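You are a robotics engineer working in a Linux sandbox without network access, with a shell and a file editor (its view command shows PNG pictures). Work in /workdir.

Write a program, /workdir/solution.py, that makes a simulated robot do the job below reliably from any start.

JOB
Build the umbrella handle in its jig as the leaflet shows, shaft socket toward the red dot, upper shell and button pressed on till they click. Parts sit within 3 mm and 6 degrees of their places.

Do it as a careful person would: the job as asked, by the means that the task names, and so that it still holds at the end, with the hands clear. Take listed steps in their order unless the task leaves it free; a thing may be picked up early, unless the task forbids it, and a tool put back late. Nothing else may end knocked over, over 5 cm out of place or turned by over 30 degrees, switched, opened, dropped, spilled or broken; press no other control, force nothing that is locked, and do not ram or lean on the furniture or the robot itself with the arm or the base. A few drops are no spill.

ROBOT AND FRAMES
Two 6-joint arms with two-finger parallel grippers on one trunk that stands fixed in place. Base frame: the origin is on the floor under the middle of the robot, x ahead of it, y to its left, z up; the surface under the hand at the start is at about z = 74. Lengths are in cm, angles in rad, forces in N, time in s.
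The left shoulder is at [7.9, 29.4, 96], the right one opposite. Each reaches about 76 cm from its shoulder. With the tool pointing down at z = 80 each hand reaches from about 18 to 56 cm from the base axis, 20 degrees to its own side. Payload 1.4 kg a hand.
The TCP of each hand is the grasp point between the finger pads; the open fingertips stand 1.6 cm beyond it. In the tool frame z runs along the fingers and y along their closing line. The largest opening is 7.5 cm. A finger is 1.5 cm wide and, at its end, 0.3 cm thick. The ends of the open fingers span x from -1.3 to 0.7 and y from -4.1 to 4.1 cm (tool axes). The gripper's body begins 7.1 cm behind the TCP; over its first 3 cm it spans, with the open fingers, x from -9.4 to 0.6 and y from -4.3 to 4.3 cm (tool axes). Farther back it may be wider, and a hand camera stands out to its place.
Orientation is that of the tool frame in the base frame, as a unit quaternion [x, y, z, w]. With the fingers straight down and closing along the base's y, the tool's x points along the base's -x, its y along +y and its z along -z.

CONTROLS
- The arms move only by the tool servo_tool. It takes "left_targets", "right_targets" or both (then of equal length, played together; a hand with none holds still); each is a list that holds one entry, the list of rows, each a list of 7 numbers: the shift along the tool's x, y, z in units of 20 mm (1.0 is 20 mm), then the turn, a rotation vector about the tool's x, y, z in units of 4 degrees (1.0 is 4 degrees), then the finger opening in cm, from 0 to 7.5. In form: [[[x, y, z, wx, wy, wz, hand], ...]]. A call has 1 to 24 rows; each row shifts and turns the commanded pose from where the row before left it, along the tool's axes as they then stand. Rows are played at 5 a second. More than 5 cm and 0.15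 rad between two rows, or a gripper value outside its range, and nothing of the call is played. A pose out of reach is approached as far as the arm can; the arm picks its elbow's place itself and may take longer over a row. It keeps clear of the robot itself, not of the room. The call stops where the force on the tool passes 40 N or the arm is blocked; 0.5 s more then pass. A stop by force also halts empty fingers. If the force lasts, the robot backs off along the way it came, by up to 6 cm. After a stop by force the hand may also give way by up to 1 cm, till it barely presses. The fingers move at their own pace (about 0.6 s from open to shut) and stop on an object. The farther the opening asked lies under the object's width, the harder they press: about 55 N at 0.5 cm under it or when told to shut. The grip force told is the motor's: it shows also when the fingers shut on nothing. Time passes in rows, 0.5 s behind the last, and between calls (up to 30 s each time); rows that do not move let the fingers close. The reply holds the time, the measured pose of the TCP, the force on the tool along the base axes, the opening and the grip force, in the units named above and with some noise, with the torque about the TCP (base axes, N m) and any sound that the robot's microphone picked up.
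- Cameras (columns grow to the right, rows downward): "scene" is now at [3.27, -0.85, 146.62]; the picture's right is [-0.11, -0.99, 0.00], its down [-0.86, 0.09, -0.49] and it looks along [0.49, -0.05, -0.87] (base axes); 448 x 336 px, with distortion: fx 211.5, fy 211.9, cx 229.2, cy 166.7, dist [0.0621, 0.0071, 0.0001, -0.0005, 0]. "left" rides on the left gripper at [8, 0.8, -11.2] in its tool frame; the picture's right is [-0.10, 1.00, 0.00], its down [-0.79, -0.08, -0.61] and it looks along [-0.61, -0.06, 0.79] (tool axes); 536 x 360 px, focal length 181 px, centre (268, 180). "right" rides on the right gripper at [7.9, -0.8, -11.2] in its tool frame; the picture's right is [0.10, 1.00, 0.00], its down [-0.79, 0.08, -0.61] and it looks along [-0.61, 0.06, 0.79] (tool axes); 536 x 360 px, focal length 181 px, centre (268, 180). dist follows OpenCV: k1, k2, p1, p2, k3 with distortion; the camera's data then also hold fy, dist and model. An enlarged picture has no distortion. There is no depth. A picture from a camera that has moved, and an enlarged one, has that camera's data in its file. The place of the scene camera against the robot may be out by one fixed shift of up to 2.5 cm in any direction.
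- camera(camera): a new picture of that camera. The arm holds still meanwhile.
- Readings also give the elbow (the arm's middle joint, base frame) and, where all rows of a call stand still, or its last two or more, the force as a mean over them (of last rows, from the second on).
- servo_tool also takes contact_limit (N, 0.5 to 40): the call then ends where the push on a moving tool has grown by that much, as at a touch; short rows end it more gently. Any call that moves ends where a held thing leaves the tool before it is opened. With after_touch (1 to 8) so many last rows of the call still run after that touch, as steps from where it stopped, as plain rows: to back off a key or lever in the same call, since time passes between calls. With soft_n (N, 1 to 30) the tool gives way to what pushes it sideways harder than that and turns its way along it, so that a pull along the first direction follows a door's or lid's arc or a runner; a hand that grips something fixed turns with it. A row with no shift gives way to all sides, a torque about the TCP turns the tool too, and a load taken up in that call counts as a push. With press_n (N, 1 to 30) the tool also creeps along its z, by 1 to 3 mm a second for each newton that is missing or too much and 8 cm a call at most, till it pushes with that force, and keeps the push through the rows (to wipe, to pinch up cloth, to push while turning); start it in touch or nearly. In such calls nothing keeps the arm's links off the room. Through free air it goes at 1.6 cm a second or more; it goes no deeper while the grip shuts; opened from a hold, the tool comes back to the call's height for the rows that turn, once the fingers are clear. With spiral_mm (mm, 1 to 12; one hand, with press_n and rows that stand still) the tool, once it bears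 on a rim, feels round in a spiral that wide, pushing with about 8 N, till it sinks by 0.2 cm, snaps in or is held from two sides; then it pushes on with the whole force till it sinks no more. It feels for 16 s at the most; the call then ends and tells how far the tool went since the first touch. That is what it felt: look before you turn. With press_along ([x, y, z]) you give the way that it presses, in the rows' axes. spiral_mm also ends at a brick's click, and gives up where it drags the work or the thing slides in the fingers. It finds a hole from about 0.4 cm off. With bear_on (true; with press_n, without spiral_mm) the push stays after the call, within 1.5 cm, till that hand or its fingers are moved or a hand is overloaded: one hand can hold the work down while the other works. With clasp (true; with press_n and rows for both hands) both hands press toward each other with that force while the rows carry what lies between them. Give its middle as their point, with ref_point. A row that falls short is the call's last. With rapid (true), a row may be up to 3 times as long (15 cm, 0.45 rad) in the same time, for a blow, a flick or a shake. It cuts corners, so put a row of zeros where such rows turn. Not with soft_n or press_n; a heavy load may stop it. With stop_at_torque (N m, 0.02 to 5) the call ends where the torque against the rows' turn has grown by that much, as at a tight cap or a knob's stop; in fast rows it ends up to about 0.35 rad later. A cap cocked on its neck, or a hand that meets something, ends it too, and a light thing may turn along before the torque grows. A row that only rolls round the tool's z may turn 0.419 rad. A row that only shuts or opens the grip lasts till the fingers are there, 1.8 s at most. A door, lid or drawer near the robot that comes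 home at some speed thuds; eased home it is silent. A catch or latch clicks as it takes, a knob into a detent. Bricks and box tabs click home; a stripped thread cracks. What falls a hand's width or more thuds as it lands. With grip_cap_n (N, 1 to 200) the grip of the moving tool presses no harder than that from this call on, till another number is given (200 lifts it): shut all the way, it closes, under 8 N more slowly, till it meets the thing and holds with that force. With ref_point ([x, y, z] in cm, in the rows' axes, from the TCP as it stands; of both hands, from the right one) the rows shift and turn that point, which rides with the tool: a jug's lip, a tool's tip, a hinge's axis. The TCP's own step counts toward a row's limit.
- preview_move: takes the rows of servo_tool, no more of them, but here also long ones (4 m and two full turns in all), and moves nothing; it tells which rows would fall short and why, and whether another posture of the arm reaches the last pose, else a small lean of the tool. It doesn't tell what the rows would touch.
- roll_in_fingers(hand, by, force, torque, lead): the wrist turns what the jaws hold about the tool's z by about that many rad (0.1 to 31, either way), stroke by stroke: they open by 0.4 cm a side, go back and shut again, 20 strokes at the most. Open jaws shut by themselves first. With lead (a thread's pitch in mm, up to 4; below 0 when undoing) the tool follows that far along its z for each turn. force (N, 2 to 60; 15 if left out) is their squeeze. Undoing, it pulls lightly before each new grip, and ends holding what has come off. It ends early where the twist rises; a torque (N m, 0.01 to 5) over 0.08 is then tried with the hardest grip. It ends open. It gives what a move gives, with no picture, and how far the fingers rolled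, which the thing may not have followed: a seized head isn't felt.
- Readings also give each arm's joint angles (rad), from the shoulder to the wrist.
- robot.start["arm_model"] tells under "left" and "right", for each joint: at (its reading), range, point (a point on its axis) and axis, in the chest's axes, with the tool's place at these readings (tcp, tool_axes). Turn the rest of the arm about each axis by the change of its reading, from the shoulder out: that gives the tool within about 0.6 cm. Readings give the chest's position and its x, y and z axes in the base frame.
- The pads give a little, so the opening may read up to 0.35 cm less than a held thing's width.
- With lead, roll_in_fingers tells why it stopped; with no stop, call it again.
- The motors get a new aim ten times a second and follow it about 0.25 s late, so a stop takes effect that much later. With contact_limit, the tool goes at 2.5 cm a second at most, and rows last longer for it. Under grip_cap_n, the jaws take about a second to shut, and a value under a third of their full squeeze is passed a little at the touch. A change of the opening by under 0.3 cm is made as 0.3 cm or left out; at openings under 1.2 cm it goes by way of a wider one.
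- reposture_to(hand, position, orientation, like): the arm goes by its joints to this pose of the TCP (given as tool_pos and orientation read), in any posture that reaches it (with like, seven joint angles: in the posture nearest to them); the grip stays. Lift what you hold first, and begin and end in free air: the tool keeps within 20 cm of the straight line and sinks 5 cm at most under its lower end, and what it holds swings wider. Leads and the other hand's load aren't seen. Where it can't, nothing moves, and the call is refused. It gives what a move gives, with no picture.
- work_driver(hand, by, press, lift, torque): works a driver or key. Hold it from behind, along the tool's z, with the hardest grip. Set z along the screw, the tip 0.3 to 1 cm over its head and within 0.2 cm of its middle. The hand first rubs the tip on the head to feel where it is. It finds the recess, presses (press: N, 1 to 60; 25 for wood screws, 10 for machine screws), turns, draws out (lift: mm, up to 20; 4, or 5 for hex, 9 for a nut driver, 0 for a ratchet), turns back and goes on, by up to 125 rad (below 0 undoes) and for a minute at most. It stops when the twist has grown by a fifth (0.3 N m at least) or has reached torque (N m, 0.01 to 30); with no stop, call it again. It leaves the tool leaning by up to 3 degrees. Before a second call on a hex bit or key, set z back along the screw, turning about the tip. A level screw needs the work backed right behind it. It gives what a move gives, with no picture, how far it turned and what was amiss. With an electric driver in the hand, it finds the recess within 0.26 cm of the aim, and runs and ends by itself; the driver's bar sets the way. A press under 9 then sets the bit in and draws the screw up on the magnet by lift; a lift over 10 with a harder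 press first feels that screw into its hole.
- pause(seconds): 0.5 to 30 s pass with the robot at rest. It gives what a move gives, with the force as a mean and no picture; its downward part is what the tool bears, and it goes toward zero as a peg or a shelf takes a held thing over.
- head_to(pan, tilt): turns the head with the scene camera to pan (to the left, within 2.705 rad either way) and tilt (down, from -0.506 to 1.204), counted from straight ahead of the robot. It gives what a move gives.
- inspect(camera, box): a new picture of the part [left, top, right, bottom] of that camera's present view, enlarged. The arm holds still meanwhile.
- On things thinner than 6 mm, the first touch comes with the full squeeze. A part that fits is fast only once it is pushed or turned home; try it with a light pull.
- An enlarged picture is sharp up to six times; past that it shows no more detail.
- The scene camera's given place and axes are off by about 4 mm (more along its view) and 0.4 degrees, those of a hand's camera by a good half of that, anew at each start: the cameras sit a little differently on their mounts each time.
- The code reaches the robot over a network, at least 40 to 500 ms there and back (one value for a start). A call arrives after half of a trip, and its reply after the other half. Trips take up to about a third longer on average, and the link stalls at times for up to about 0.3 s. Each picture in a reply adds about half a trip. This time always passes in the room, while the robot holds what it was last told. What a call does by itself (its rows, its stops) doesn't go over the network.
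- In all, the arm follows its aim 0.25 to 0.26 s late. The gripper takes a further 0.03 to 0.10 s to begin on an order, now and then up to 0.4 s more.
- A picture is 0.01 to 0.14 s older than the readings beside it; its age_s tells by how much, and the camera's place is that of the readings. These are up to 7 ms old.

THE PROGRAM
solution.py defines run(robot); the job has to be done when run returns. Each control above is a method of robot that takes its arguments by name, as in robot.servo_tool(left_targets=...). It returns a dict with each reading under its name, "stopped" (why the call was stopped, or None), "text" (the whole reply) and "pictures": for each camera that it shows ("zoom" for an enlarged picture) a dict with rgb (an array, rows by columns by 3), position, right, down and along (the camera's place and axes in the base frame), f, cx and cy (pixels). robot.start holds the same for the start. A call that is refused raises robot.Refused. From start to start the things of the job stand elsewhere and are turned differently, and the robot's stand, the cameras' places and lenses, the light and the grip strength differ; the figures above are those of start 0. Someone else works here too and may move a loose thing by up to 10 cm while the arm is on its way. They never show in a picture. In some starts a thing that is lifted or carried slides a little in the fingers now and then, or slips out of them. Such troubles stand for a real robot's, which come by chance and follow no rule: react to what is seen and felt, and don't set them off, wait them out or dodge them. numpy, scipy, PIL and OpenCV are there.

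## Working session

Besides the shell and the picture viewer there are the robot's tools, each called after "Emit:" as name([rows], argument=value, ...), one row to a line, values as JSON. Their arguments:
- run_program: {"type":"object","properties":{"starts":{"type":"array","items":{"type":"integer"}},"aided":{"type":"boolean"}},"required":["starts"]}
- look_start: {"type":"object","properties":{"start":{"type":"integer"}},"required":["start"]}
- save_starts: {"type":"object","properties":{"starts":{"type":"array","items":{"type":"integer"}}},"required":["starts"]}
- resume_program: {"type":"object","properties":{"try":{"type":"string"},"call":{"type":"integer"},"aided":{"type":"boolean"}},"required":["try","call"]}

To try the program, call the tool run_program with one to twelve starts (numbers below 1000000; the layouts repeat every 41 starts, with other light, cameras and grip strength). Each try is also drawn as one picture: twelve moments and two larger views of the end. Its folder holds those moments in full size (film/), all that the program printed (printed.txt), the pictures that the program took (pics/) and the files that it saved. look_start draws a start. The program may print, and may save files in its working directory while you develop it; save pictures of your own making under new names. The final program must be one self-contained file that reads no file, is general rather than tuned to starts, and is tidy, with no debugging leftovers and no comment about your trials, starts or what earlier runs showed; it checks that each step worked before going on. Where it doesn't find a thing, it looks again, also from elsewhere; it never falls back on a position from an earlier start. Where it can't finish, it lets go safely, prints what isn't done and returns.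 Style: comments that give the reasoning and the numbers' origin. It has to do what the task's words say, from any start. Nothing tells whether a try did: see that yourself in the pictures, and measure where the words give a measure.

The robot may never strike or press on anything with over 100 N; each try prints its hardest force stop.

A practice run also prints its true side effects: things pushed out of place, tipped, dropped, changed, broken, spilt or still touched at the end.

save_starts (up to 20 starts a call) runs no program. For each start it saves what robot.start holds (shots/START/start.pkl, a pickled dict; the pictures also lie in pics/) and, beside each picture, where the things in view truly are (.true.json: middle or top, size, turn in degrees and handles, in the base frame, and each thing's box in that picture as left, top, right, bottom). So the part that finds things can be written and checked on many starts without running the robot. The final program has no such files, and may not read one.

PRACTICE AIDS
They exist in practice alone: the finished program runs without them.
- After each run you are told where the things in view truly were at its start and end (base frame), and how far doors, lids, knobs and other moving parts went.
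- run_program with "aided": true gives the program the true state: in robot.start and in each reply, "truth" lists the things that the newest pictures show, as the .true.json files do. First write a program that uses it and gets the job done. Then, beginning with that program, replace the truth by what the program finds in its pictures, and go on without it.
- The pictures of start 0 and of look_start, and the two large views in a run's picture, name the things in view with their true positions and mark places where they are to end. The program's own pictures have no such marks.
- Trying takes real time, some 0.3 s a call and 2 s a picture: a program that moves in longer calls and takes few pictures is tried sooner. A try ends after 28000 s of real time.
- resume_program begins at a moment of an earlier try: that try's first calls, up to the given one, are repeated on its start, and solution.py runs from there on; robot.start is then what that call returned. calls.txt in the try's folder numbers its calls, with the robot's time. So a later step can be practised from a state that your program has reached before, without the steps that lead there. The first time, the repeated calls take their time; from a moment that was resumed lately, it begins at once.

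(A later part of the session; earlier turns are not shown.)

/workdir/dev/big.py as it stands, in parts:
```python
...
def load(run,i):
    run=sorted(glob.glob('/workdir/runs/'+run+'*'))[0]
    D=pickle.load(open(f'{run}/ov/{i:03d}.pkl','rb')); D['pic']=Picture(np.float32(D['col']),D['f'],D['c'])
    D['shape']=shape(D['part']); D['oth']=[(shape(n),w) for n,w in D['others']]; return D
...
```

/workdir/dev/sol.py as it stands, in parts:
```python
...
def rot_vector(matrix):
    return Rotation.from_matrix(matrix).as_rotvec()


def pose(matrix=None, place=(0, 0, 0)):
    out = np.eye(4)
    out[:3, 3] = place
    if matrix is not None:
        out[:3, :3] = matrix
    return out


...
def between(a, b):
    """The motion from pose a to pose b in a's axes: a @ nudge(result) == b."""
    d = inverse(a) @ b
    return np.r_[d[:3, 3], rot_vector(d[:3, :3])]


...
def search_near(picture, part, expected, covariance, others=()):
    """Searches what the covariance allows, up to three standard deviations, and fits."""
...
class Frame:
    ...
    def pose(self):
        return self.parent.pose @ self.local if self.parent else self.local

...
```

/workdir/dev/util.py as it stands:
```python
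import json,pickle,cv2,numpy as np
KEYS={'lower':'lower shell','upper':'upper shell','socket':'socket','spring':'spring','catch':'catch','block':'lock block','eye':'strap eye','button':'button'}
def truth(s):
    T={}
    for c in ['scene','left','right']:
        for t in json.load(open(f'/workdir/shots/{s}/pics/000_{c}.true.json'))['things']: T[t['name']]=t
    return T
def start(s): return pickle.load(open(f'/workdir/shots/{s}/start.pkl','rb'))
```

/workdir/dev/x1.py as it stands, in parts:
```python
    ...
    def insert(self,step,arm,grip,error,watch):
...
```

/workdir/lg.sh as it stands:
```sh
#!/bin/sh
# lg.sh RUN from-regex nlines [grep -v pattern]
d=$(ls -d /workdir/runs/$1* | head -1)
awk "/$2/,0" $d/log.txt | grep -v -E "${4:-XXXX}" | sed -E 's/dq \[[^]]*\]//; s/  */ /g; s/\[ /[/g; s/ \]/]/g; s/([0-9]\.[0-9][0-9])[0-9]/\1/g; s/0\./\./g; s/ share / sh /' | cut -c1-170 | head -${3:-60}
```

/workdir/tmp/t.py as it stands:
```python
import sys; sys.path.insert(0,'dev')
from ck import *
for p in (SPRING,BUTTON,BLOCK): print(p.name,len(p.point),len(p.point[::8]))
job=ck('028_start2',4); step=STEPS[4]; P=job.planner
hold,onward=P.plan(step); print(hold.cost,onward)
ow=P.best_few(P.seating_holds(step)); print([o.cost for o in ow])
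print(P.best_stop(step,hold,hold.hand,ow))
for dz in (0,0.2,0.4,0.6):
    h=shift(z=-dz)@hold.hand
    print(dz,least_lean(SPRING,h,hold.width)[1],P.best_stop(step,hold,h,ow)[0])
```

```bash
cd /workdir && ./lg.sh 028_start37 'CHECKPOINT 1' 150 'watch rel|servo_tool' | cut -c1-140
```

```text
[87 154.2] CHECKPOINT 1 87
[87 154.2] >> install shaft socket
[87 154.2] >> plan shaft socket
[87 154.2] >> draw_near shaft socket right [72.2 -8.8 77.2]
[89 169.9] >> travel right [72.2 -8.8 8.2]
[94 186.1] #038 right shaft socket ok sup .95 col .70 sh .97 chi 1.5 d 17 off [.82 .95 1.69] [3. -1. -.6] 
[96 195.0] gl r [72.22 -8.81 78.3] r-a [-.08 -.12 .13] F [-3.74, -1.13, 1.3] gap .0 
[97 195.0] #039 right shaft socket ok sup .91 col .73 sh 1.00 chi 1.5 d 16 off [.11 -.07 -.01] [.8 -. -.2] 
[98 196.7] gl r [72.21 -8.72 78.15] r-a [-.04 -.05 .19] F [-3.28, -1.17, 1.45] gap .0 
[99 196.7] #040 right shaft socket ok sup .91 col .69 sh 1.00 chi .1 d 16 off [.00 -.00 .00] [.1 . .] 
[100 198.4] gl r [72.43 -8.68 78.37] r-a [.15 .04 .65] F [-.98, -.15, .97] gap .0 
[101 198.4] #041 right shaft socket ok sup .91 col .69 sh 1.00 chi .2 d 16 off [.01 -.01 -.02] [. . -.] 
[102 20.2] gl r [72.27 -8.78 78.09] r-a [.14 .03 .56] F [1.89, .59, -.21] gap .0 
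[103 20.2] #042 right shaft socket ok sup .92 col .68 sh 1.00 chi 1.1 d 16 off [.08 -.07 .01] [. -. -.1] 
[104 201.9] gl r [72.19 -8.75 77.85] r-a [.1 .04 .55] F [.04, .17, .89] gap .0 
[105 201.9] #043 right shaft socket ok sup .91 col .68 sh 1.00 chi 1.0 d 16 off [.04 -.06 -.00] [. . -.1] 
[106 203.7] gl r [72.16 -8.78 77.59] r-a [.06 .02 .49] F [-2.89, -.37, 1.06] gap .0 
[107 203.7] #044 right shaft socket ok sup .89 col .63 sh .95 chi .2 d 16 off [-.00 .00 .] [. . .] 
[108 205.4] gl r [72.18 -8.79 77.28] r-a [.04 .04 .4] F [-2.93, -.32, .79] gap .0 
[109 205.4] #045 right shaft socket ok sup .92 col .55 sh .75 chi .1 d 16 off [-.00 -.00 -.00] [. . .] 
[110 207.2] gl r [72.22 -8.76 77.19] r-a [.06 .09 .52] F [-2.74, -.97, 1.86] gap .0 
[111 207.2] #046 right shaft socket ok sup .93 col .56 sh .74 chi .1 d 16 off [-.00 .01 .00] [. -. .] 
[112 208.9] gl r [72.36 -8.79 77.17] r-a [.2 .1 .73] F [-1.64, -.36, 1.63] gap .0 
[113 208.9] #047 right shaft socket ok sup .93 col .57 sh .74 chi .7 d 15 off [-.01 .04 .01] [.1 -. .] 
[114 21.6] gl r [72.37 -8.82 77.17] r-a [.29 .09 .74] F [-1.44, -.29, .38] gap .0 
[115 21.6] #048 right shaft socket ok sup .92 col .54 sh .74 chi .1 d 15 off [.01 -.00 .00] [. . -.] 
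[116 212.3] gl r [72.37 -8.77 77.16] r-a [.38 .13 .74] F [2.64, .99, -.52] gap .0 
[117 212.3] #049 right shaft socket ok sup .92 col .54 sh .74 chi .6 d 15 off [-.01 .03 .00] [. -. .] 
[118 214.1] gl r [72.35 -8.8 77.17] r-a [.45 .13 .75] F [3.55, .99, -1.38] gap .0 
[119 214.1] #050 right shaft socket ok sup .93 col .56 sh .74 chi .0 d 15 off [.00 .00 .00] [. -. .] 
[120 215.8] gl r [72.32 -8.74 77.15] r-a [.49 .2 .74] F [2.9, .77, .04] gap .0 
[121 215.8] #051 right shaft socket ok sup .91 col .56 sh .74 chi .5 d 15 off [-.04 .04 -.00] [. . .1] 
[122 217.5] gl r [72.29 -8.85 77.14] r-a [.51 .16 .94] F [.43, .11, .16] gap .0 
[123 217.5] #052 right shaft socket ok sup .86 col .54 sh .74 chi 1.7 d 15 off [.01 -.07 -.04] [-.1 .1 -.] 
[124 219.3] gl r [72.32 -8.78 77.17] r-a [.51 .17 1.14] F [.33, .05, .78] gap .0 
[125 219.3] #053 right shaft socket ok sup .91 col .56 sh .74 chi .4 d 15 off [-.01 -.01 -.00] [-. . .] 
[125 219.3] << lower .92
[127 226.5] gl r [64.95 -11.19 75.37] r-a [-.1 .03 -.38] F [1.48, .51, -.82] gap .0 
[129 229.7] gl r [65.21 -11.14 78.45] r-a [-.04 .02 -.27] F [1.7, .3, -1.0] gap .0 
[131 232.2] #054 right shaft socket BAD sup .37 col .61 sh .67 chi 22.2 d 15 off [.40 4.32 .61] [.5 -.5 4.] 
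[131 232.2] >> search shaft socket
[131 232.2] >> scan shaft socket
[131 232.2] >> travel right [59.3 -7.8 85.]
[135 244.4] >> find right shaft socket
[135 244.4] << find True
[135 244.4] << scan True
[135 244.4] misfit shaft socket 81.84 [2.27 -2.70 -1.46] [.3 .1 2.1]
[135 244.4] >> plan shaft socket
[135 244.4] >> draw_near shaft socket right [7.8 -8.3 77.3]
[135 244.4] >> travel right [7.8 -8.3 8.3]
[139 262.0] #055 right shaft socket ok sup .92 col .79 sh 1.00 chi 1.2 d 17 off [.10 -.54 .03] [. -.1 -.6] 
[141 267.0] gl r [7.54 -8.69 78.65] r-a [-.02 .09 .38] F [-2.05, -.27, 1.13] gap .06 
[142 267.0] #056 right shaft socket ok sup .88 col .75 sh 1.00 chi .3 d 16 off [.03 -.05 -.00] [. -. -.1] 
[143 268.7] gl r [7.58 -8.75 78.37] r-a [.01 .09 .3] F [-.12, .02, .69] gap .06 
[144 268.7] #057 right shaft socket ok sup .84 col .74 sh 1.00 chi .2 d 16 off [-.02 .01 .] [. -. -.] 
[145 27.5] gl r [7.53 -8.79 78.16] r-a [-.03 .1 .31] F [-2.93, -.64, 1.19] gap .06 
[146 27.5] #058 right shaft socket ok sup .87 col .74 sh 1.00 chi .2 d 16 off [-.00 -.01 -.01] [. . -.] 
[147 272.2] gl r [7.53 -8.8 77.96] r-a [-.04 .11 .31] F [-2.71, -.88, 1.17] gap .06 
[148 272.2] #059 right shaft socket ok sup .86 col .73 sh .96 chi .1 d 16 off [.01 -.00 .02] [. . -.] 
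[149 273.9] gl r [7.54 -8.81 77.6] r-a [-.03 .12 .19] F [-3.48, -.73, .9] gap .06 
[150 273.9] #060 right shaft socket ok sup .82 col .67 sh .88 chi .1 d 16 off [-.00 .01 -.] [. -. .] 
[151 275.6] gl r [7.7 -8.9 77.64] r-a [.11 .03 .46] F [.7, .26, .84] gap .06 
[152 275.6] #061 right shaft socket ok sup .93 col .62 sh .95 chi 1.0 d 16 off [.04 -.07 -.01] [-. . -.1] 
[153 277.4] gl r [7.66 -8.81 77.56] r-a [.16 .08 .36] F [1.57, .25, -.49] gap .06 
[154 277.4] #062 right shaft socket ok sup .84 col .65 sh .89 chi 1.9 d 16 off [-.08 .10 .01] [. -. .1] 
[155 279.1] gl r [7.56 -8.95 77.37] r-a [.14 -.03 .18] F [2.3, .38, -.53] gap .06 
[156 279.1] #063 right shaft socket ok sup .86 col .66 sh .80 chi .2 d 16 off [.01 -.00 .02] [. -. -.] 
[157 28.9] gl r [7.55 -8.92 77.35] r-a [.14 -.08 .18] F [.07, -.1, .34] gap .06 
[158 28.9] #064 right shaft socket ok sup .86 col .65 sh .80 chi .2 d 16 off [-.02 .01 .00] [. . .] 
[159 282.6] gl r [7.55 -8.92 77.35] r-a [.15 -.14 .18] F [-.98, -.3, -.18] gap .06 
[160 282.6] #065 right shaft socket ok sup .88 col .68 sh .80 chi .1 d 16 off [-.02 .01 .00] [-. -. .] 
[161 284.4] gl r [7.54 -8.9 77.31] r-a [.15 -.19 .36] F [-.07, -.24, .11] gap .06 
[162 284.4] #066 right shaft socket ok sup .85 col .64 sh .80 chi .4 d 16 off [-.04 .02 -.03] [-. . .] 
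[163 286.1] gl r [7.54 -8.84 77.34] r-a [.15 -.18 .58] F [.71, .11, .41] gap .06 
[164 286.1] #067 right shaft socket ok sup .82 col .68 sh .80 chi 1.2 d 16 off [-.06 .07 .00] [. -. .1] 
[165 287.9] gl r [7.59 -8.83 77.3] r-a [.21 -.2 .77] F [-3.26, -1.03, 1.77] gap .06 
[166 287.9] #068 right shaft socket ok sup .84 col .68 sh .80 chi 2.1 d 15 off [-.05 .08 -.00] [. -. .1] 
[167 289.6] gl r [7.69 -8.86 77.3] r-a [.35 -.27 .99] F [-3.7, -1.58, 1.55] gap .06 
[168 289.6] #069 right shaft socket ok sup .83 col .70 sh .80 chi 1.7 d 15 off [-.00 .05 .00] [. -. .] 
[168 289.6] << lower .9
[170 296.8] gl r [63.58 -11.05 75.49] r-a [-.03 -.19 -.5] F [1.25, .49, -.73] gap .06 
[172 30.1] gl r [63.89 -1.89 78.49] r-a [.09 -.11 -.47] F [.78, .16, -.99] gap .06 
[174 302.2] #070 right shaft socket BAD sup .35 col .59 sh .79 chi 28.5 d 16 off [1.61 4.45 .61] [.5 -.5 -1.6] 
[174 302.2] >> search shaft socket
[174 302.2] >> scan shaft socket
[174 302.2] >> travel right [6.4 -1.9 86.7]
[178 312.1] >> find right shaft socket
[178 312.1] << find False
[178 312.1] << scan False
[180 326.4] >> take_overview 
[192 326.4] >> find scene shaft socket
[192 326.4] << find True
[192 326.4] misfit shaft socket 8.0 [19.59 -3.96 -1.46] [.3 .1 1.3]
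[192 326.4] >> plan shaft socket
[192 326.4] >> pick shaft socket right w3.4 LOOSE pitch 45 cost 14.2
[192 326.4] >> travel right [67.2 -9.7 79.1]
[197 349.9] #071 right shaft socket ok sup .89 col .83 sh 1.00 chi .6 d 18 off [.02 .24 .02] [.2 -.1 .4] 
[198 352.7] gl r [68.75 -9.2 78.01] r-a [.11 -.15 .33] F [-4.84, -1.85, .64] gap 4.76 
[199 352.7] #072 right shaft socket ok sup .86 col .82 sh 1.00 chi 1.1 d 16 off [.03 .08 .00] [.1 -.1 -.] 
[200 355.2] gl r [7.14 -8.63 77.29] r-a [.19 -.14 .87] F [-8.0, -3.13, 1.77] gap 4.76 
[201 355.2] #073 right shaft socket BAD sup .46 col .59 sh 1.00 chi 2.5 d 15 off [.04 -.05 -.26] [-.2 .1 -.] 
[202 357.4] gl r [7.12 -8.53 76.04] r-a [.23 -.18 .41] F [-4.83, -1.79, 1.22] gap 4.76 
[203 357.4] #074 right shaft socket BAD sup .42 col .47 sh 1.00 chi .4 d 15 off [.11 -. .03] [.1 -.1 -.1] 
[204 359.3] gl r [7.16 -8.4 76.07] r-a [.32 -.11 .24] F [1.2, .27, .44] gap 4.76 
[205 359.3] #075 right shaft socket BAD sup .41 col .39 sh 1.00 chi .7 d 14 off [.17 -.02 .12] [. -.1 -.1] 
[206 361.2] gl r [7.06 -8.43 76.09] r-a [.29 -.09 .08] F [.33, .07, .23] gap 4.76 
[207 361.2] #076 right shaft socket BAD sup .42 col .42 sh 1.00 chi .6 d 15 off [.13 .03 .13] [.1 -.1 -.1] 
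[208 363.2] gl r [69.82 -8.5 76.12] r-a [.06 -.13 -.06] F [4.65, .96, .1] gap 4.76 
[209 363.2] #077 right shaft socket BAD sup .48 col .42 sh 1.00 chi .7 d 15 off [.12 .06 .13] [.2 -.1 -.] 
[210 365.1] gl r [7.25 -8.39 76.94] r-a [.27 -.07 .63] F [-6.36, -2.33, 1.21] gap 4.76 
[211 367.4] << TROUBLE in pick the fingers did not close on the shaft socket
[211 367.4] >> recover shaft socket
[213 37.2] << TROUBLE in recover the right arm was stopped: stopped in row 6 (right hand): the force on the tool passed its limit at 40 N (t
[213 37.2] >> recover shaft socket
[215 373.5] gl r [69.53 -8.75 79.47] r-a [-.49 -.31 -.01] F [-11.84, -3.94, .16] gap 2.49 
[215 373.5] >> plan shaft socket
[215 373.5] >> draw_near shaft socket right [69.7 -8.5 77.3]
[215 373.5] >> travel right [69.7 -8.5 8.3]
[219 385.4] #078 right shaft socket ok sup .87 col .80 sh .96 chi 6.1 d 18 off [.59 -.46 .02] [-.1 -.1 -24.9] 
[221 393.4] gl r [7.09 -8.87 79.67] r-a [.14 -.37 1.41] F [-2.74, -1.24, .95] gap .0 
[222 393.4] #079 right shaft socket ok sup .91 col .79 sh 1.00 chi .6 d 16 off [-.17 -.02 -.05] [-.1 -.1 .2] 
[223 394.7] << TROUBLE in draw_near the right arm fell short
[223 394.7] >> recover shaft socket
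[225 397.9] gl r [7.18 -9.2 81.53] r-a [-.1 -.21 -1.02] F [.96, .59, -1.12] gap .0 
[225 397.9] >> plan shaft socket
[225 397.9] >> draw_near shaft socket right [7. -8.8 77.3]
[225 397.9] >> travel right [7. -8.8 8.3]
[228 405.8] #080 right shaft socket ok sup .85 col .81 sh .90 chi .8 d 17 off [.30 -.03 .03] [.1 -. -.1] 
[230 41.7] gl r [7.01 -8.8 78.54] r-a [-.03 .11 .2] F [-2.34, -.46, .85] gap .0 
[231 41.7] #081 right shaft socket ok sup .86 col .82 sh 1.00 chi .1 d 16 off [-.02 -.02 -.05] [-.1 . -.] 
[232 412.4] gl r [7.04 -8.86 78.38] r-a [-.02 .1 .21] F [-1.14, -.06, 1.21] gap .0 
[233 412.4] #082 right shaft socket ok sup .87 col .84 sh 1.00 chi .3 d 16 off [.00 -.02 -.01] [-. . -.] 
[234 414.2] gl r [7.11 -8.86 78.31] r-a [.04 .12 .35] F [-1.13, -.11, .7] gap .0 
[235 414.2] #083 right shaft socket ok sup .85 col .83 sh 1.00 chi .1 d 16 off [-.01 .01 .01] [. -. -.] 
[236 415.9] gl r [7.07 -8.86 78.05] r-a [.05 .15 .32] F [-2.93, -.68, 1.39] gap .0 
[237 415.9] #084 right shaft socket ok sup .86 col .82 sh 1.00 chi .2 d 16 off [-.03 .00 -.00] [. . .] 
[238 417.6] gl r [69.99 -8.96 77.7] r-a [. .08 .18] F [-3.54, -.77, 1.2] gap .0 
[239 417.6] #085 right shaft socket ok sup .87 col .78 sh .91 chi .4 d 16 off [.03 -.02 -.00] [-. . -.] 
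[240 419.4] gl r [69.99 -8.95 77.43] r-a [-.02 .05 .12] F [-1.34, -.81, .96] gap .0 
[241 419.4] #086 right shaft socket ok sup .84 col .77 sh .83 chi .1 d 16 off [.00 .01 .02] [. . .] 
[242 421.1] gl r [7.12 -8.89 77.35] r-a [.09 .07 .29] F [-3.41, -.74, 1.17] gap .0 
[243 421.1] #087 right shaft socket ok sup .84 col .78 sh .84 chi .3 d 16 off [-.03 -.00 -.04] [-. . .] 
[244 422.8] gl r [7.15 -8.93 77.4] r-a [.16 .05 .3] F [.18, -.14, .38] gap .0 
[245 422.8] #088 right shaft socket ok sup .85 col .77 sh .84 chi .1 d 16 off [.01 .00 .00] [. . -.] 
[246 424.5] gl r [7.14 -8.86 77.38] r-a [.22 .09 .3] F [1.53, .46, -.04] gap .0 
[247 424.5] #089 right shaft socket ok sup .84 col .78 sh .84 chi .3 d 16 off [-.04 .01 -.00] [. . .] 
[248 426.3] gl r [7.19 -8.91 77.39] r-a [.33 .07 .31] F [3.44, 1.02, -.22] gap .0 
[249 426.3] #090 right shaft socket ok sup .85 col .80 sh .83 chi .1 d 16 off [.02 .00 .01] [. -. -.] 
[250 428.0] gl r [7.15 -8.8 77.39] r-a [.4 .17 .33] F [1.98, .61, .44] gap .0 
[251 428.0] #091 right shaft socket ok sup .85 col .80 sh .83 chi .8 d 16 off [-.08 .01 .00] [-. . .1] 
```

```bash
cd /workdir && sed -i 's#s/0\\./\\./g#s/([^0-9])0\\./\\1./g#' lg.sh && cat lg.sh && ls shots | tr '\n' ' ' && ls shots/37 shots/37/* && cat dev/p5.py | head -50 && rm -f tmp/a.png && python dev/big.py 028_start37 72,73,74,77 4 0.6
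```

```text
#!/bin/sh
# lg.sh RUN from-regex nlines [grep -v pattern]
d=$(ls -d /workdir/runs/$1* | head -1)
awk "/$2/,0" $d/log.txt | grep -v -E "${4:-XXXX}" | sed -E 's/dq \[[^]]*\]//; s/  */ /g; s/\[ /[/g; s/ \]/]/g; s/([0-9]\.[0-9][0-9])[0-9]/\1/g; s/([^0-9])0\./\1./g; s/ share / sh /' | cut -c1-170 | head -${3:-60}
0 1 10 11 12 13 14 15 16 17 18 19 2 20 21 22 23 24 25 26 27 28 29 3 30 31 32 33 34 35 36 37 38 39 4 5 6 7 8 9 shots/37/start.pkl

shots/37:
pics
start.pkl

shots/37/pics:
000_left.json
000_left.png
000_left.true.json
000_right.json
000_right.png
000_right.true.json
000_scene.json
000_scene.png
000_scene.true.json
from p1 import *
for s in map(int,sys.argv[1:]):
    job=world(s); room=job.room
    room.free=np.full(TableView.GRID.shape[:2],9.); room.inland=np.minimum(TableView.GRID[...,0]-20,9); out=[]
    th=job.things[JIG]; lf=job.things[LEAFLET].pose; room.lay_down(th,lf@shift(-1,-10,1),0.1)
    for st in STEPS:
        th=job.things[st.part]
        if st.part in (LOWER,UPPER) or th.seen:
            t0=time.time(); hold,onward=job.planner.plan(st)
            d=(hold is None or hold.cost>7) and job.planner.drag(th)
            if hold is None or onward or d or hold.cost>3: out.append(f"{st.part.name}: {hold and round(hold.cost,1)} {hold and hold.arm.side} {'relay' if onward else ''} {d and (d[2].round(1),round(np.degrees(np.arccos(-d[1][2,2]))))} t{time.time()-t0:.0f}")
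        th.seen=True; th.restart(job.things[st.base],st.seat,np.zeros(6))
    print(s,'; '.join(out))
```

View /workdir/tmp/a.png

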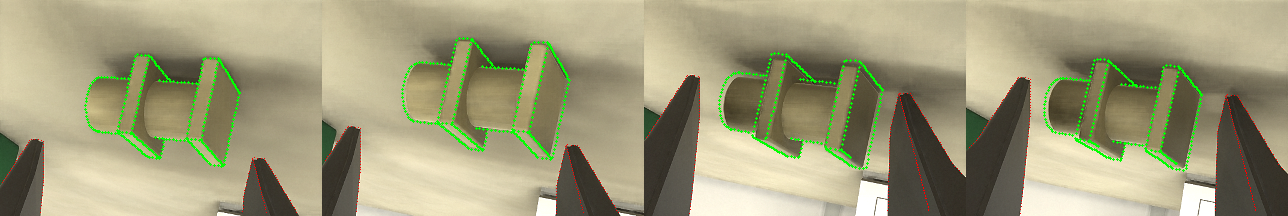

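```bash
cd /workdir && cat dev/p1.py | head -40; python - <<'E'
import json,numpy as np
for s in range(40):
    t=json.load(open(f'shots/{s}/pics/000_scene.true.json'))
    things=t if isinstance(t,list) else t.get('things',t)
    out=[]
    for x in (things if isinstance(things,list) else things.values()):
        n=x['name']; c=np.array(x.get('centre',x.get('top')))
        if any(k in n for k in ('shell','socket','eye','block','spring','catch','button','jig')):
            d=min(np.linalg.norm(c[:2]-(6,30)),np.linalg.norm(c[:2]-(6,-30)))
            if d>62: out.append(f'{n[:14]} {d:.1f}')
    if out: print(s,out)
E
```

```text
from t import *
from util import truth,start
import types
def world(s):
    job=Job(types.SimpleNamespace(start=start(s))); room=job.room; T=truth(s)
    for p in PARTS8:
        t=tget(T,p)
        if t: room.lay_down(room.things[p],tpose(t)@shift(*-p.middle[:2]),0.1)
    t=tget(T,LEAFLET)
    if t: room.lay_down(room.things[LEAFLET],shift(*t['centre'][:2],74)@turn(z=np.radians(t['yaw']))@shift(y=-9.65),0.1)
    d=np.full(TableView.GRID.shape[:2],99.)
    for n,t in T.items():
        if 'parts box' in n: d=np.minimum(d,TableView.distance_to(Shape([box(-5.5,5.5,-2.6,2.6,0,4)],2),tpose(t)))
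    room.clutter=d
    return job
if __name__=='__main__':
  for s in range(40):
    job=world(s); out=[]
    for st in STEPS:
        th=job.things[st.part]
        if not th.seen: continue
        best=[]
        for dy in (0,15,30):
            H=[Hold(g,f+np.radians(y),p) for g in st.grips for f in ((0,np.pi) if st.part.turns==1 else (0,)) for y in {dy,-dy} for p in np.radians(np.arange(-20,46,5))]
            best.append(min((job.rate_holds(a,st,H,th.pose,False)[0]+[h.cost/2 for h in H]).min() for a in job.arms))
            if best[0]<2.5: break
        if best[0]>=2.5: out.append(f"{st.part.name} {th.pose[:2,3].round()} d{min(np.linalg.norm(th.pose[:2,3]-a.chain.foot) for a in job.arms):.0f} {np.round(best,1)}")
    if out: print(s,'; '.join(out))
3 ['red button 64.8']
5 ['yellow lock bl 65.3']
17 ['yellow lock bl 68.9']
20 ['blue upper she 63.0']
25 ['red button 68.5']
32 ['blue upper she 66.2']
34 ['white catch 62.4', 'black strap ey 65.1']
37 ['cream shaft so 72.1']
39 ['blue upper she 69.7']
```

```bash
cd /workdir && cat dev/big.py | head -30; cat > tmp/t.py <<'E'
import sys; sys.path.insert(0,'/workdir/dev')
from big import *
for i in (72,73,74,75,76,77):
    D=load('028_start37',i)
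    print(i,'sd',np.sqrt(np.diag(D['cov'])).round(3))
    for extra in (0.0,0.1,0.3):
        cov=D['cov']+np.diag(np.repeat([extra,extra*0.1],3))**2
        f=search_near(D['pic'],D['shape'],D['exp'],cov,D['oth']); o=between(D['exp'],f.pose)
        print('   ',extra,round(f.support,2),o[:3].round(2),np.degrees(o[3:]).round(1))
E
python tmp/t.py
```

```text
from t import *
import sol
def shape(n): return FINGERS[n] if isinstance(n,int) else getattr(sol,n)
def load(run,i):
    run=sorted(glob.glob('/workdir/runs/'+run+'*'))[0]
    D=pickle.load(open(f'{run}/ov/{i:03d}.pkl','rb')); D['pic']=Picture(np.float32(D['col']),D['f'],D['c'])
    D['shape']=shape(D['part']); D['oth']=[(shape(n),w) for n,w in D['others']]; return D
def draw(D,s=1.5,T=None,allb=True,gain=180,gamma=1):
    im=bgr(D['pic'],gain)
    if gamma!=1: im=np.uint8(255*(im/255)**gamma)
    im=cv2.resize(im,None,fx=s,fy=s,interpolation=cv2.INTER_CUBIC)
    bodies=[(D['shape'],D['fit'] if T is None else T)]+D['oth']
    for k,(sh,w) in enumerate(bodies if allb else bodies[:1]):
        e=Edges(D['pic'],sh,w,[b for b in bodies if b[1] is not w])
        for (u,v) in (e.pixels+0.5)*s-0.5: cv2.circle(im,(int(round(u)),int(round(v))),1 if k==0 else 0,(0,255,0) if k==0 else (0,0,255),-1)
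    return im
if __name__=='__main__':
    ims=[draw(load(sys.argv[1],int(i)),float(sys.argv[4]) if len(sys.argv)>4 else 1.5) for i in sys.argv[2].split(',')]
    if os.path.exists('/workdir/tmp/a.png'): os.remove('/workdir/tmp/a.png')
    mont(ims,'/workdir/tmp/a.png',int(sys.argv[3]) if len(sys.argv)>3 else 2)
72 sd [0.173 0.158 0.217 0.007 0.005 0.006]
    0.0 0.85 [0.04 0.08 0.  ] [ 0.1 -0.  -0. ]
    0.1 0.86 [ 0.04  0.1  -0.  ] [ 0.2 -0.1 -0. ]
    0.3 0.87 [ 0.06  0.11 -0.01] [ 0.3 -0.6 -0.6]
73 sd [0.192 0.174 0.238 0.006 0.004 0.006]
    0.0 0.47 [ 0.05 -0.05 -0.26] [-0.2  0.1 -0. ]
    0.1 0.67 [ 0.12  0.16 -0.34] [-0.2 -0.1  0.3]
    0.3 0.88 [ 0.24  0.36 -0.42] [-0.2 -0.1 -0.6]
74 sd [0.208 0.188 0.259 0.007 0.005 0.006]
    0.0 0.42 [0.12 0.   0.04] [ 0.1 -0.1 -0.1]
    0.1 0.5 [0.16 0.14 0.03] [-0.1  0.5 -0.1]
    0.3 0.81 [ 0.37  0.57 -0.05] [-0.6  0.2 -0.9]
75 sd [0.221 0.199 0.273 0.007 0.005 0.006]
    0.0 0.41 [ 0.18 -0.02  0.12] [ 0.  -0.1 -0.1]
    0.1 0.46 [0.21 0.07 0.12] [-0.  -0.5 -0. ]
    0.3 0.85 [ 0.44  0.65 -0.01] [-0.7  0.4 -1. ]
76 sd [0.231 0.206 0.285 0.007 0.005 0.006]
    0.0 0.43 [0.14 0.03 0.13] [ 0.1 -0.1 -0.1]
    0.1 0.47 [0.18 0.11 0.13] [-0.1 -0.5 -0.1]
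    0.3 0.82 [ 0.4   0.63 -0.01] [ 0.   0.2 -0. ]
77 sd [0.238 0.212 0.294 0.007 0.005 0.006]
    0.0 0.47 [0.12 0.06 0.14] [ 0.2 -0.1 -0. ]
    0.1 0.61 [0.18 0.29 0.09] [ 0.1 -0.3  0.4]
    0.3 0.85 [0.29 0.48 0.03] [-0.3  0.1 -0.7]
```

```bash
cd /workdir && ls runs/028_start37/pics | sed -n '150,175p' | tr '\n' ' '; cat > tmp/t.py <<'E'
import sys; sys.path.insert(0,'/workdir/dev')
from big import *
import json
fs=sorted(glob.glob('/workdir/runs/028_start37/pics/*.json'))
J=[json.load(open(f)) for f in fs if 'true' not in f]
print(J[-1])
for i in (71,72,73,74,75,76,77):
    D=load('028_start37',i)
    j=min(J,key=lambda j: abs(j['f']-D['f'])+abs(j['cx']-D['c'][0])+abs(j['cy']-D['c'][1])+0.1*np.linalg.norm(np.array(j['position'])-D['cam'][:3,3]))
    P=pose(np.c_[j['right'],j['down'],j['along']],j['position'])
    print(i,D['cam'][:3,3].round(2),np.array(j['position']).round(2),(D['cam'][:3,3]-j['position']).round(2),np.degrees(rot_vector(D['cam'][:3,:3]@P[:3,:3].T)).round(2),j.get('age_s'))
E
python tmp/t.py; rm -f tmp/a.png; cp runs/028_start37/film.png tmp/a.png
```

```text
189_zoom.png 191_zoom.json 191_zoom.png 193_zoom.json 193_zoom.png 196_zoom.json 196_zoom.png 202_zoom.json 202_zoom.png 207_zoom.json 207_zoom.png 211_zoom.json 211_zoom.png 212_zoom.json 212_zoom.png 213_zoom.json 213_zoom.png 214_zoom.json 214_zoom.png 215_zoom.json 215_zoom.png 216_zoom.json 216_zoom.png 217_zoom.json 217_zoom.png 218_zoom.json {'position': [55.4, -21.46, 78.74], 'right': [-0.4438, 0.8931, -0.0726], 'down': [-0.0133, 0.0745, 0.9971], 'along': [0.896, 0.4435, -0.0212], 'f': 1064.7, 'cx': 253.3, 'cy': 359.6, 'age_s': 0.033}
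71 [ 55.7  -16.61  81.31] [ 56.62 -16.18  81.52] [-0.92 -0.43 -0.21] [-3.04  2.55  0.26] 0.025
72 [ 57.2  -16.03  80.08] [ 58.07 -15.72  80.3 ] [-0.87 -0.31 -0.22] [-3.06  2.53  0.33] 0.052
73 [ 58.56 -15.51  79.29] [ 59.57 -15.19  79.73] [-1.01 -0.32 -0.44] [-3.19  3.03  0.23] 0.028
74 [ 58.55 -15.43  78.1 ] [ 59.4  -15.16  78.34] [-0.85 -0.27 -0.24] [-3.11  2.54  0.28] 0.03
75 [ 58.6  -15.32  78.12] [ 59.46 -15.05  78.36] [-0.86 -0.27 -0.24] [-2.99  2.58  0.26] 0.031
76 [ 58.5  -15.35  78.14] [ 59.35 -15.09  78.39] [-0.85 -0.26 -0.25] [-2.98  2.49  0.25] 0.023
77 [ 58.29 -15.42  78.29] [ 59.17 -15.15  78.49] [-0.88 -0.27 -0.2 ] [-3.1   2.55  0.34] 0.025
```

View /workdir/tmp/a.png

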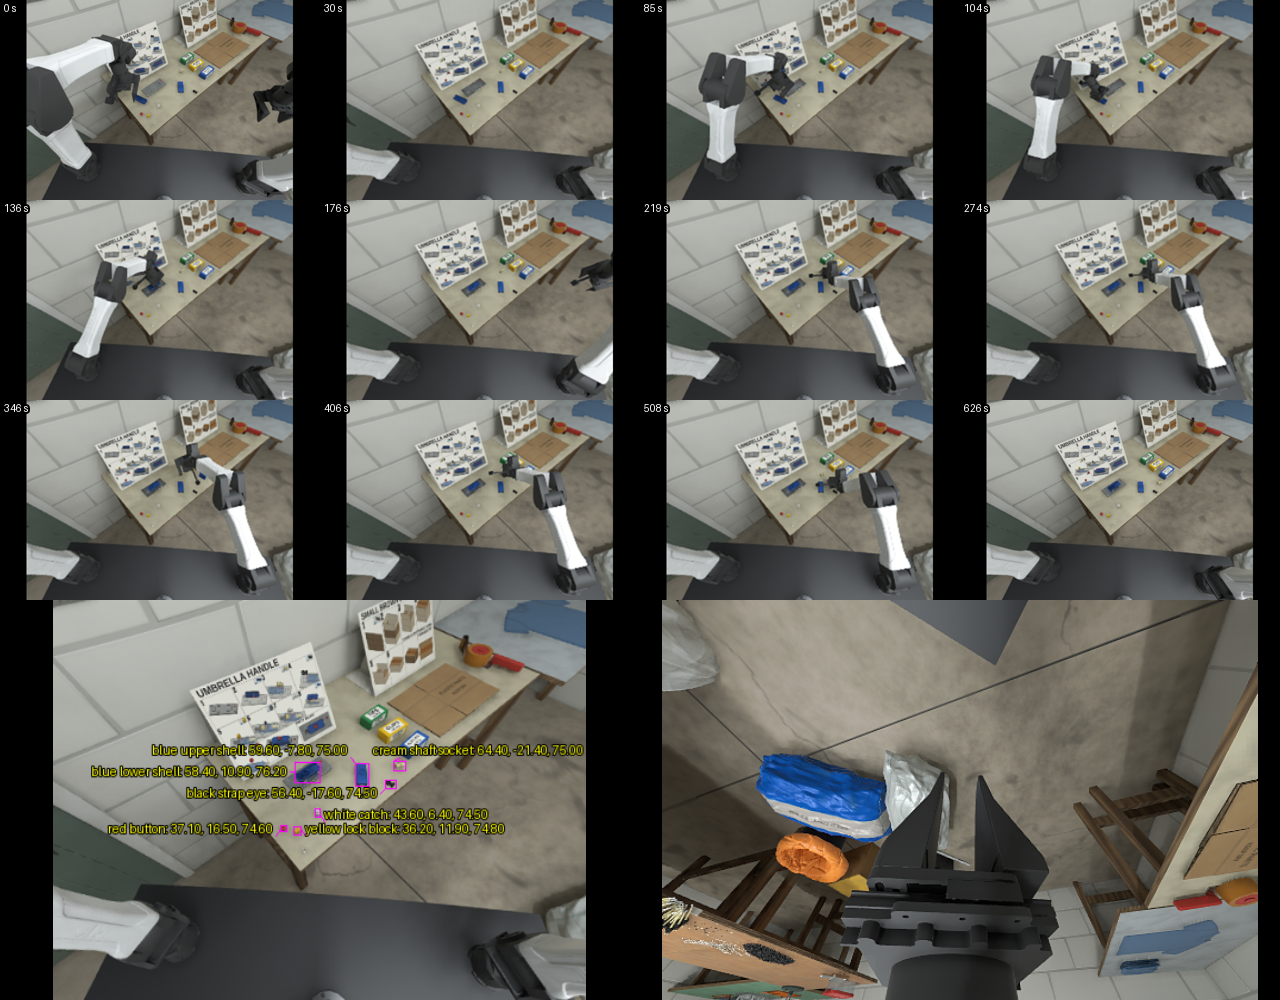

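```bash
cd /workdir && ./lg.sh 028_start37 '^. 312 ' 110 'watch rel|servo_tool|travel' | cut -c1-125; cat runs/028_start37/printed.txt | tail -12
```

```text
[312 524.4] >> find right shaft socket
[312 524.4] << find True
[312 524.4] << scan True
[312 524.4] misfit shaft socket 82.07 [19.96 -4.70 -1.48] [.2 .2 -15.1]
[312 524.4] >> plan shaft socket
[312 524.4] >> draw_near shaft socket right [69.6 -9.2 77.4]
[316 541.4] #113 right shaft socket BAD sup .00 col .37 sh 1.00 chi .0 d 17 off [.02 .00 .00] [. -. -.] 
[316 541.4] << TROUBLE in draw_near the shaft socket is not where it was
[316 541.4] >> recover shaft socket
[318 545.1] gl r [69.72 -9.16 82.59] r-a [-.08 -.05 -.8] F [-.16, -.31, -.84] gap 2.99 
[318 545.1] >> search shaft socket
[318 545.1] >> scan shaft socket
[322 555.9] >> find right shaft socket
[322 555.9] << find True
[322 555.9] << scan True
[322 555.9] misfit shaft socket 99.18 [22.28 -10.87 -1.51] [.2 -.3 164.4]
[322 555.9] >> plan shaft socket
[322 555.9] >> pick shaft socket right w3.4 grip pitch 45 cost .6
[325 566.6] #114 right shaft socket ok sup .75 col .79 sh 1.00 chi .8 d 15 off [-.25 .18 -.05] [. -. -.] 
[326 569.4] gl r [66.97 -15.71 79.17] r-a [.03 .05 .52] F [-1.14, -.05, .91] gap 4.96 
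[327 569.4] #115 right shaft socket ok sup .73 col .79 sh 1.00 chi .5 d 15 off [-.00 .04 -.01] [. . -.1] 
[328 571.9] gl r [66.91 -15.74 77.25] r-a [. .03 .39] F [-2.72, -.02, 1.04] gap 4.96 
[329 571.9] #116 right shaft socket BAD sup .26 col .61 sh 1.00 chi .4 d 15 off [.01 -.04 .07] [-.1 . .] 
[330 573.8] gl r [67.13 -15.72 77.11] r-a [.21 .07 .73] F [-1.76, -.26, 1.13] gap 4.96 
[331 573.8] #117 right shaft socket BAD sup .26 col .60 sh 1.00 chi .4 d 15 off [. -.06 .09] [-.1 . -.] 
[332 575.8] gl r [67.35 -15.79 76.96] r-a [.6 .03 .95] F [2.01, .43, .62] gap 4.99 
[333 575.8] #118 right shaft socket BAD sup .32 col .67 sh 1.00 chi 4.6 d 14 off [-.37 .07 .06] [-.1 .1 -.3] 
[334 577.7] gl r [67.4 -15.73 76.89] r-a [.99 .06 1.14] F [4.5, .46, .43] gap 4.96 
[335 577.7] #119 right shaft socket BAD sup .28 col .59 sh 1.00 chi 3.5 d 14 off [-.36 -.00 .15] [-.2 .1 -.3] 
[336 579.6] gl r [67.23 -15.74 76.89] r-a [1.19 .08 1.32] F [4.09, .89, .82] gap 4.99 
[337 579.6] #120 right shaft socket BAD sup .30 col .65 sh 1.00 chi 1.3 d 14 off [-.24 .05 .04] [-. .1 -.2] 
[338 581.5] gl r [67.04 -15.78 76.9] r-a [1.25 .06 1.52] F [3.42, .77, 1.1] gap 4.96 
[339 583.7] << TROUBLE in pick the fingers did not close on the shaft socket
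[339 583.7] >> recover shaft socket
[340 586.0] gl r [67.15 -16.14 77.19] r-a [-.01 -.17 .18] F [-3.53, -.48, .18] gap 2.38 
[342 589.2] gl r [67.18 -16.12 79.17] r-a [-.17 -.18 -.84] F [1.34, .14, -1.1] gap 2.38 
[342 589.2] >> plan shaft socket
[342 589.2] >> pick shaft socket right w3.4 grip pitch 45 cost .6
[345 594.3] #121 right shaft socket ok sup .75 col .79 sh 1.00 chi 1.4 d 15 off [.32 .38 .03] [. . -5.1] 
[346 597.2] gl r [66.34 -15.82 78.26] r-a [-.05 -.19 -.43] F [2.24, .24, -.08] gap 4.78 
[347 597.2] #122 right shaft socket ok sup .74 col .79 sh 1.00 chi .6 d 15 off [.08 .03 -.02] [. -.1 .] 
[348 599.8] gl r [66.44 -15.85 77.26] r-a [.08 -.2 .39] F [-2.62, -1.08, 1.23] gap 4.78 
[349 599.8] #123 right shaft socket BAD sup .27 col .63 sh 1.00 chi .2 d 15 off [.04 .00 -.02] [. -. .1] 
[350 601.7] gl r [66.62 -15.64 77.02] r-a [.3 -.14 .63] F [-2.48, -.74, 1.46] gap 4.78 
[351 601.7] #124 right shaft socket BAD sup .27 col .67 sh 1.00 chi 2.4 d 14 off [-.22 .03 .01] [-. . -.2] 
[352 603.6] gl r [66.81 -15.64 76.93] r-a [.67 -.14 .83] F [3.04, .27, .74] gap 4.78 
[353 603.6] #125 right shaft socket BAD sup .26 col .64 sh 1.00 chi 3.2 d 14 off [-.29 -.03 .12] [-.2 .1 -.2] 
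[354 605.5] gl r [66.76 -15.61 76.89] r-a [.96 -.09 1.01] F [3.36, .4, .7] gap 4.78 
[355 605.5] #126 right shaft socket BAD sup .25 col .59 sh 1.00 chi 2.6 d 14 off [-.27 -.06 .19] [-.3 .1 -.2] 
[356 607.5] gl r [66.58 -15.63 76.92] r-a [1.09 -.07 1.22] F [3.79, .4, 1.02] gap 4.78 
[357 607.5] #127 right shaft socket BAD sup .28 col .62 sh 1.00 chi .9 d 14 off [-.19 .00 .06] [-.1 .1 -.1] 
[358 609.4] gl r [66.57 -15.63 76.89] r-a [1.24 -.05 1.39] F [3.13, .47, 1.04] gap 4.78 
[359 611.6] << TROUBLE in pick the fingers did not close on the shaft socket
[359 611.6] >> finish 
shaft socket: the fingers did not close on the shaft socket
shaft socket: the right arm was stopped: stopped in row 6 (right hand): the force on the tool passed its limit at 40 N (the readings are from after the stop); the commanded pose is now the measured one
shaft socket: the right arm fell short
shaft socket: the shaft socket is not where it was
shaft socket: the fingers did not close on the shaft socket
shaft socket: the fingers did not close on the shaft socket
Giving up: the shaft socket would not go into its place
Not in place: shaft socket, strap eye, lock block, spring, catch, upper shell, button
calls 362 clock 626 real 749 cpu 96
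```

```bash
cd /workdir && python dev/big.py 028_start37 114,115,116,120,122,123 3 0.8
```

```text
(no output)
```

View /workdir/tmp/a.png

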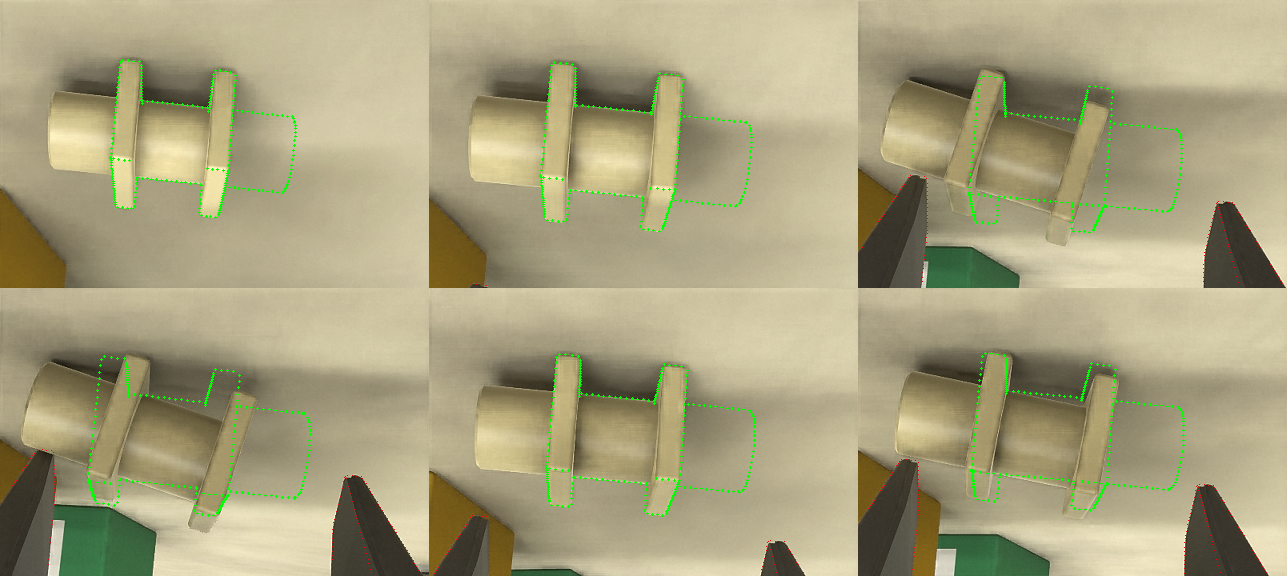

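```bash
cd /workdir && for s in 1 3 9 12; do echo == $s; awk '/CHECKPOINT 6/,0' runs/028_start$s/log.txt | grep -E ' gl |snap' | awk '{ if (match($0,/F \[[^]]*\]/)) { s=substr($0,RSTART+3,RLENGTH-4); split(s,a,","); if (a[3]>3.5) print } }' | head -14 | sed -E 's/  */ /g; s/\[ /[/g; s/gap.*//; s/^\[[0-9 .]*\]//' | cut -c1-130; done
```

```text
== 1
 gl r [43.83 -4.67 76.62] r-a [-0.08 -0.28 0.86] dq [-1 -16 -3 27 6 3] F [-1.34, -1.32, 3.8] 
 gl l [51.36 4.31 78.96] r-a [0.26 0.1 1.39] dq [-4 -22 -12 25 0 -2] F [1.57, -0.77, 6.3] 
 gl l [51.33 4.28 78.92] r-a [0.24 0.07 1.96] dq [-3 -36 -9 32 0 -1] F [1.05, 0.01, 7.86] 
 gl l [51.3 4.27 78.88] r-a [0.22 0.07 2.52] dq [-2 -50 -3 37 1 0] F [0.38, 0.26, 8.92] 
 gl l [51.31 4.28 78.85] r-a [0.23 0.08 3.09] dq [-3 -60 -8 52 0 0] F [-3.44, 2.02, 9.86] 
 servo_tool left {} ['heard: snap'] pos [51.04, 3.88, 78.88] F [-1.87, 1.37, 11.85] 
 gl l [51.28 4.29 78.72] r-a [0.21 0.09 3.57] dq [-3 -70 -9 62 0 0] F [-1.87, 1.37, 11.85] 
 gl r [51.19 4.54 80.11] r-a [0.71 0.46 1.92] dq [-1 -29 -8 -3 1 0] F [-0.85, -0.88, 4.36] 
 gl r [51.31 4.61 80.09] r-a [0.83 0.53 2.49] dq [0 -38 -10 1 6 0] F [-1.61, -1.34, 5.57] 
 gl r [51.49 4.72 80.07] r-a [1. 0.64 3.06] dq [-1 -49 -11 1 5 -1] F [-2.77, -1.41, 7.31] 
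 gl r [51.62 4.84 80.06] r-a [1.13 0.76 3.64] dq [0 -59 -12 2 11 -1] F [-4.87, -3.19, 9.13] 
 gl r [52.67 5.99 80.03] r-a [2.17 1.91 4.21] dq [2 -50 -20 -62 7 -1] F [-3.16, -1.61, 7.34] 
 gl r [52.33 5.9 78.25] r-a [1.83 1.82 3.01] dq [4 -29 -21 -61 5 0] F [-0.1, 0.69, 4.64] 
 gl r [52.54 6.07 77.92] r-a [2.04 1.99 3.28] dq [4 -30 -24 -65 6 0] F [0.14, 0.76, 4.87] 
== 3
 gl l [51.96 11.41 78.48] r-a [0.27 -0.01 0.9 ] dq [0 -6 -24 25 3 -5] F [2.57, -1.18, 4.47] 
 gl l [51.96 11.41 78.47] r-a [0.34 -0.03 1.08] dq [0 -5 -33 33 3 -5] F [1.91, -0.9, 5.01] 
 gl l [51.93 11.42 78.46] r-a [0.33 -0.01 1.63] dq [0 -17 -32 42 3 -4] F [0.31, -0.61, 6.64] 
 gl l [51.93 11.43 78.42] r-a [0.33 -0.01 2.19] dq [0 -29 -33 52 3 -4] F [-1.35, 0.28, 8.5] 
 servo_tool left {} ['heard: snap'] pos [51.35, 11.2, 78.18] F [-0.44, -0.11, 9.16] 
 gl l [51.89 11.41 78.31] r-a [0.29 -0.03 2.68] dq [0 -41 -29 59 3 -3] F [-0.44, -0.11, 9.16] 
 gl l [51.88 11.44 78.38] r-a [0.28 -0.01 0.96] dq [0 -15 -9 13 3 -3] F [0.18, -0.29, 3.86] 
 gl r [51.51 11.24 80.09] r-a [0.33 0.35 2.02] dq [2 -29 -17 25 8 -1] F [-1.51, -1.31, 5.21] 
 gl r [51.54 11.29 80.09] r-a [0.35 0.4 2.61] dq [2 -42 -13 29 6 -1] F [-3.79, -3.02, 7.65] 
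 servo_tool right {} ['heard: snap'] pos [51.11, 10.93, 80.02] F [-4.51, -3.24, 8.53] 
 gl r [51.57 11.28 80.05] r-a [0.37 0.39 3.16] dq [3 -52 -16 43 10 -4] F [-4.51, -3.24, 8.53] 
== 9
 gl r [35.39 0.62 77.62] r-a [0.11 -0.01 0.78] dq [-2 -13 -11 25 0 -10] F [-0.45, 1.46, 3.86] 
 gl r [35.42 0.61 77.6 ] r-a [0.16 -0.02 0.99] dq [-1 -18 -10 26 6 -11] F [-1.26, -0.58, 4.51] 
 gl l [50.43 4.71 78.58] r-a [0.33 0.22 0.89] dq [-6 -9 -17 21 0 -2] F [2.3, -1.12, 4.26] 
 gl l [50.42 4.72 78.58] r-a [0.39 0.18 1.05] dq [-6 -15 -11 16 0 -4] F [3.16, -1.09, 3.8] 
 gl l [50.43 4.71 78.54] r-a [0.46 0.13 1.18] dq [-6 -15 -15 18 0 -2] F [2.69, -1.52, 4.95] 
 gl l [50.43 4.73 78.52] r-a [0.46 0.11 1.7 ] dq [-5 -23 -22 33 1 -2] F [2.53, -1.34, 7.48] 
 servo_tool left {} ['heard: snap'] pos [51.44, 2.89, 78.82] F [0.61, -0.38, 5.81] 
 gl l [50.39 4.78 78.37] r-a [0.42 0.16 2.15] dq [-6 -33 -21 42 1 -2] F [0.61, -0.38, 5.81] 
 gl l [50.27 4.81 80.31] r-a [0.16 0.2 1.5 ] dq [-6 -23 -13 31 -5 -7] F [0.08, 1.02, 4.69] 
 gl l [50.26 4.75 80.27] r-a [0.16 0.15 2.07] dq [-7 -32 -17 42 -10 -6] F [0.21, 0.81, 5.9] 
 gl l [50.26 4.77 80.17] r-a [0.16 0.18 2.58] dq [-11 -37 -25 57 -24 -12] F [0.59, 1.38, 8.62] 
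 servo_tool left {} ['heard: snap'] pos [50.76, 3.07, 80.49] F [-2.72, 2.19, 8.88] 
 gl l [50.23 4.77 80.05] r-a [0.14 0.19 3.06] dq [-11 -46 -26 68 -24 -12] F [-2.72, 2.19, 8.88] 
== 12
 gl l [44.49 7.47 78.4 ] r-a [0.17 -0.14 1.74] dq [0 -24 -23 39 3 3] F [-1.1, 0.55, 4.01] 
 gl l [44.54 7.48 78.36] r-a [0.23 -0.13 2.31] dq [1 -34 -26 50 7 5] F [-0.16, -0.4, 6.09] 
 gl l [44.57 7.52 78.31] r-a [0.27 -0.09 2.86] dq [2 -45 -24 59 14 4] F [0.5, -1.57, 8.78] 
 gl l [44.57 7.56 78.26] r-a [0.27 -0.05 3.41] dq [2 -57 -22 68 16 4] F [-0.38, -0.64, 8.96] 
 servo_tool left {} ['heard: snap'] pos [43.98, 6.06, 78.34] F [-2.14, 1.29, 10.45] 
 gl l [44.55 7.48 78.13] r-a [0.26 -0.13 3.88] dq [3 -64 -28 81 16 5] F [-2.14, 1.29, 10.45] 
 gl l [44.42 7.65 79.88] r-a [0.17 0. 1.54] dq [-2 -23 -20 39 -2 -2] F [-1.8, 1.41, 4.88] 
 gl l [44.4 7.62 79.84] r-a [0.15 -0.03 2.1 ] dq [-2 -32 -28 56 -4 -2] F [-0.13, 0.79, 6.62] 
 gl l [44.39 7.58 79.79] r-a [0.14 -0.08 2.66] dq [-3 -42 -30 68 -11 -3] F [1.49, 0.91, 9.05] 
 gl l [44.41 7.6 79.77] r-a [0.16 -0.06 3.24] dq [-5 -53 -34 81 -15 -7] F [-0.34, 1.38, 10.7] 
 gl l [44.41 7.6 79.72] r-a [0.17 -0.06 3.8 ] dq [-7 -62 -39 97 -19 -7] F [-2.27, 2.84, 12.23] 
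 gl l [44.42 7.62 79.68] r-a [0.18 -0.04 4.36] dq [-9 -72 -44 113 -24 -8] F [-2.16, 3.17, 14.81] 
 gl l [44.51 7.56 80.8 ] r-a [0.45 -0.54 1.69] dq [1 -15 -42 37 -10 4] F [1.97, -1.23, 6.3] 
 gl l [44.54 7.46 80.69] r-a [0.47 -0.65 2.19] dq [1 -23 -47 47 -15 4] F [1.36, -0.82, 7.84] 
```

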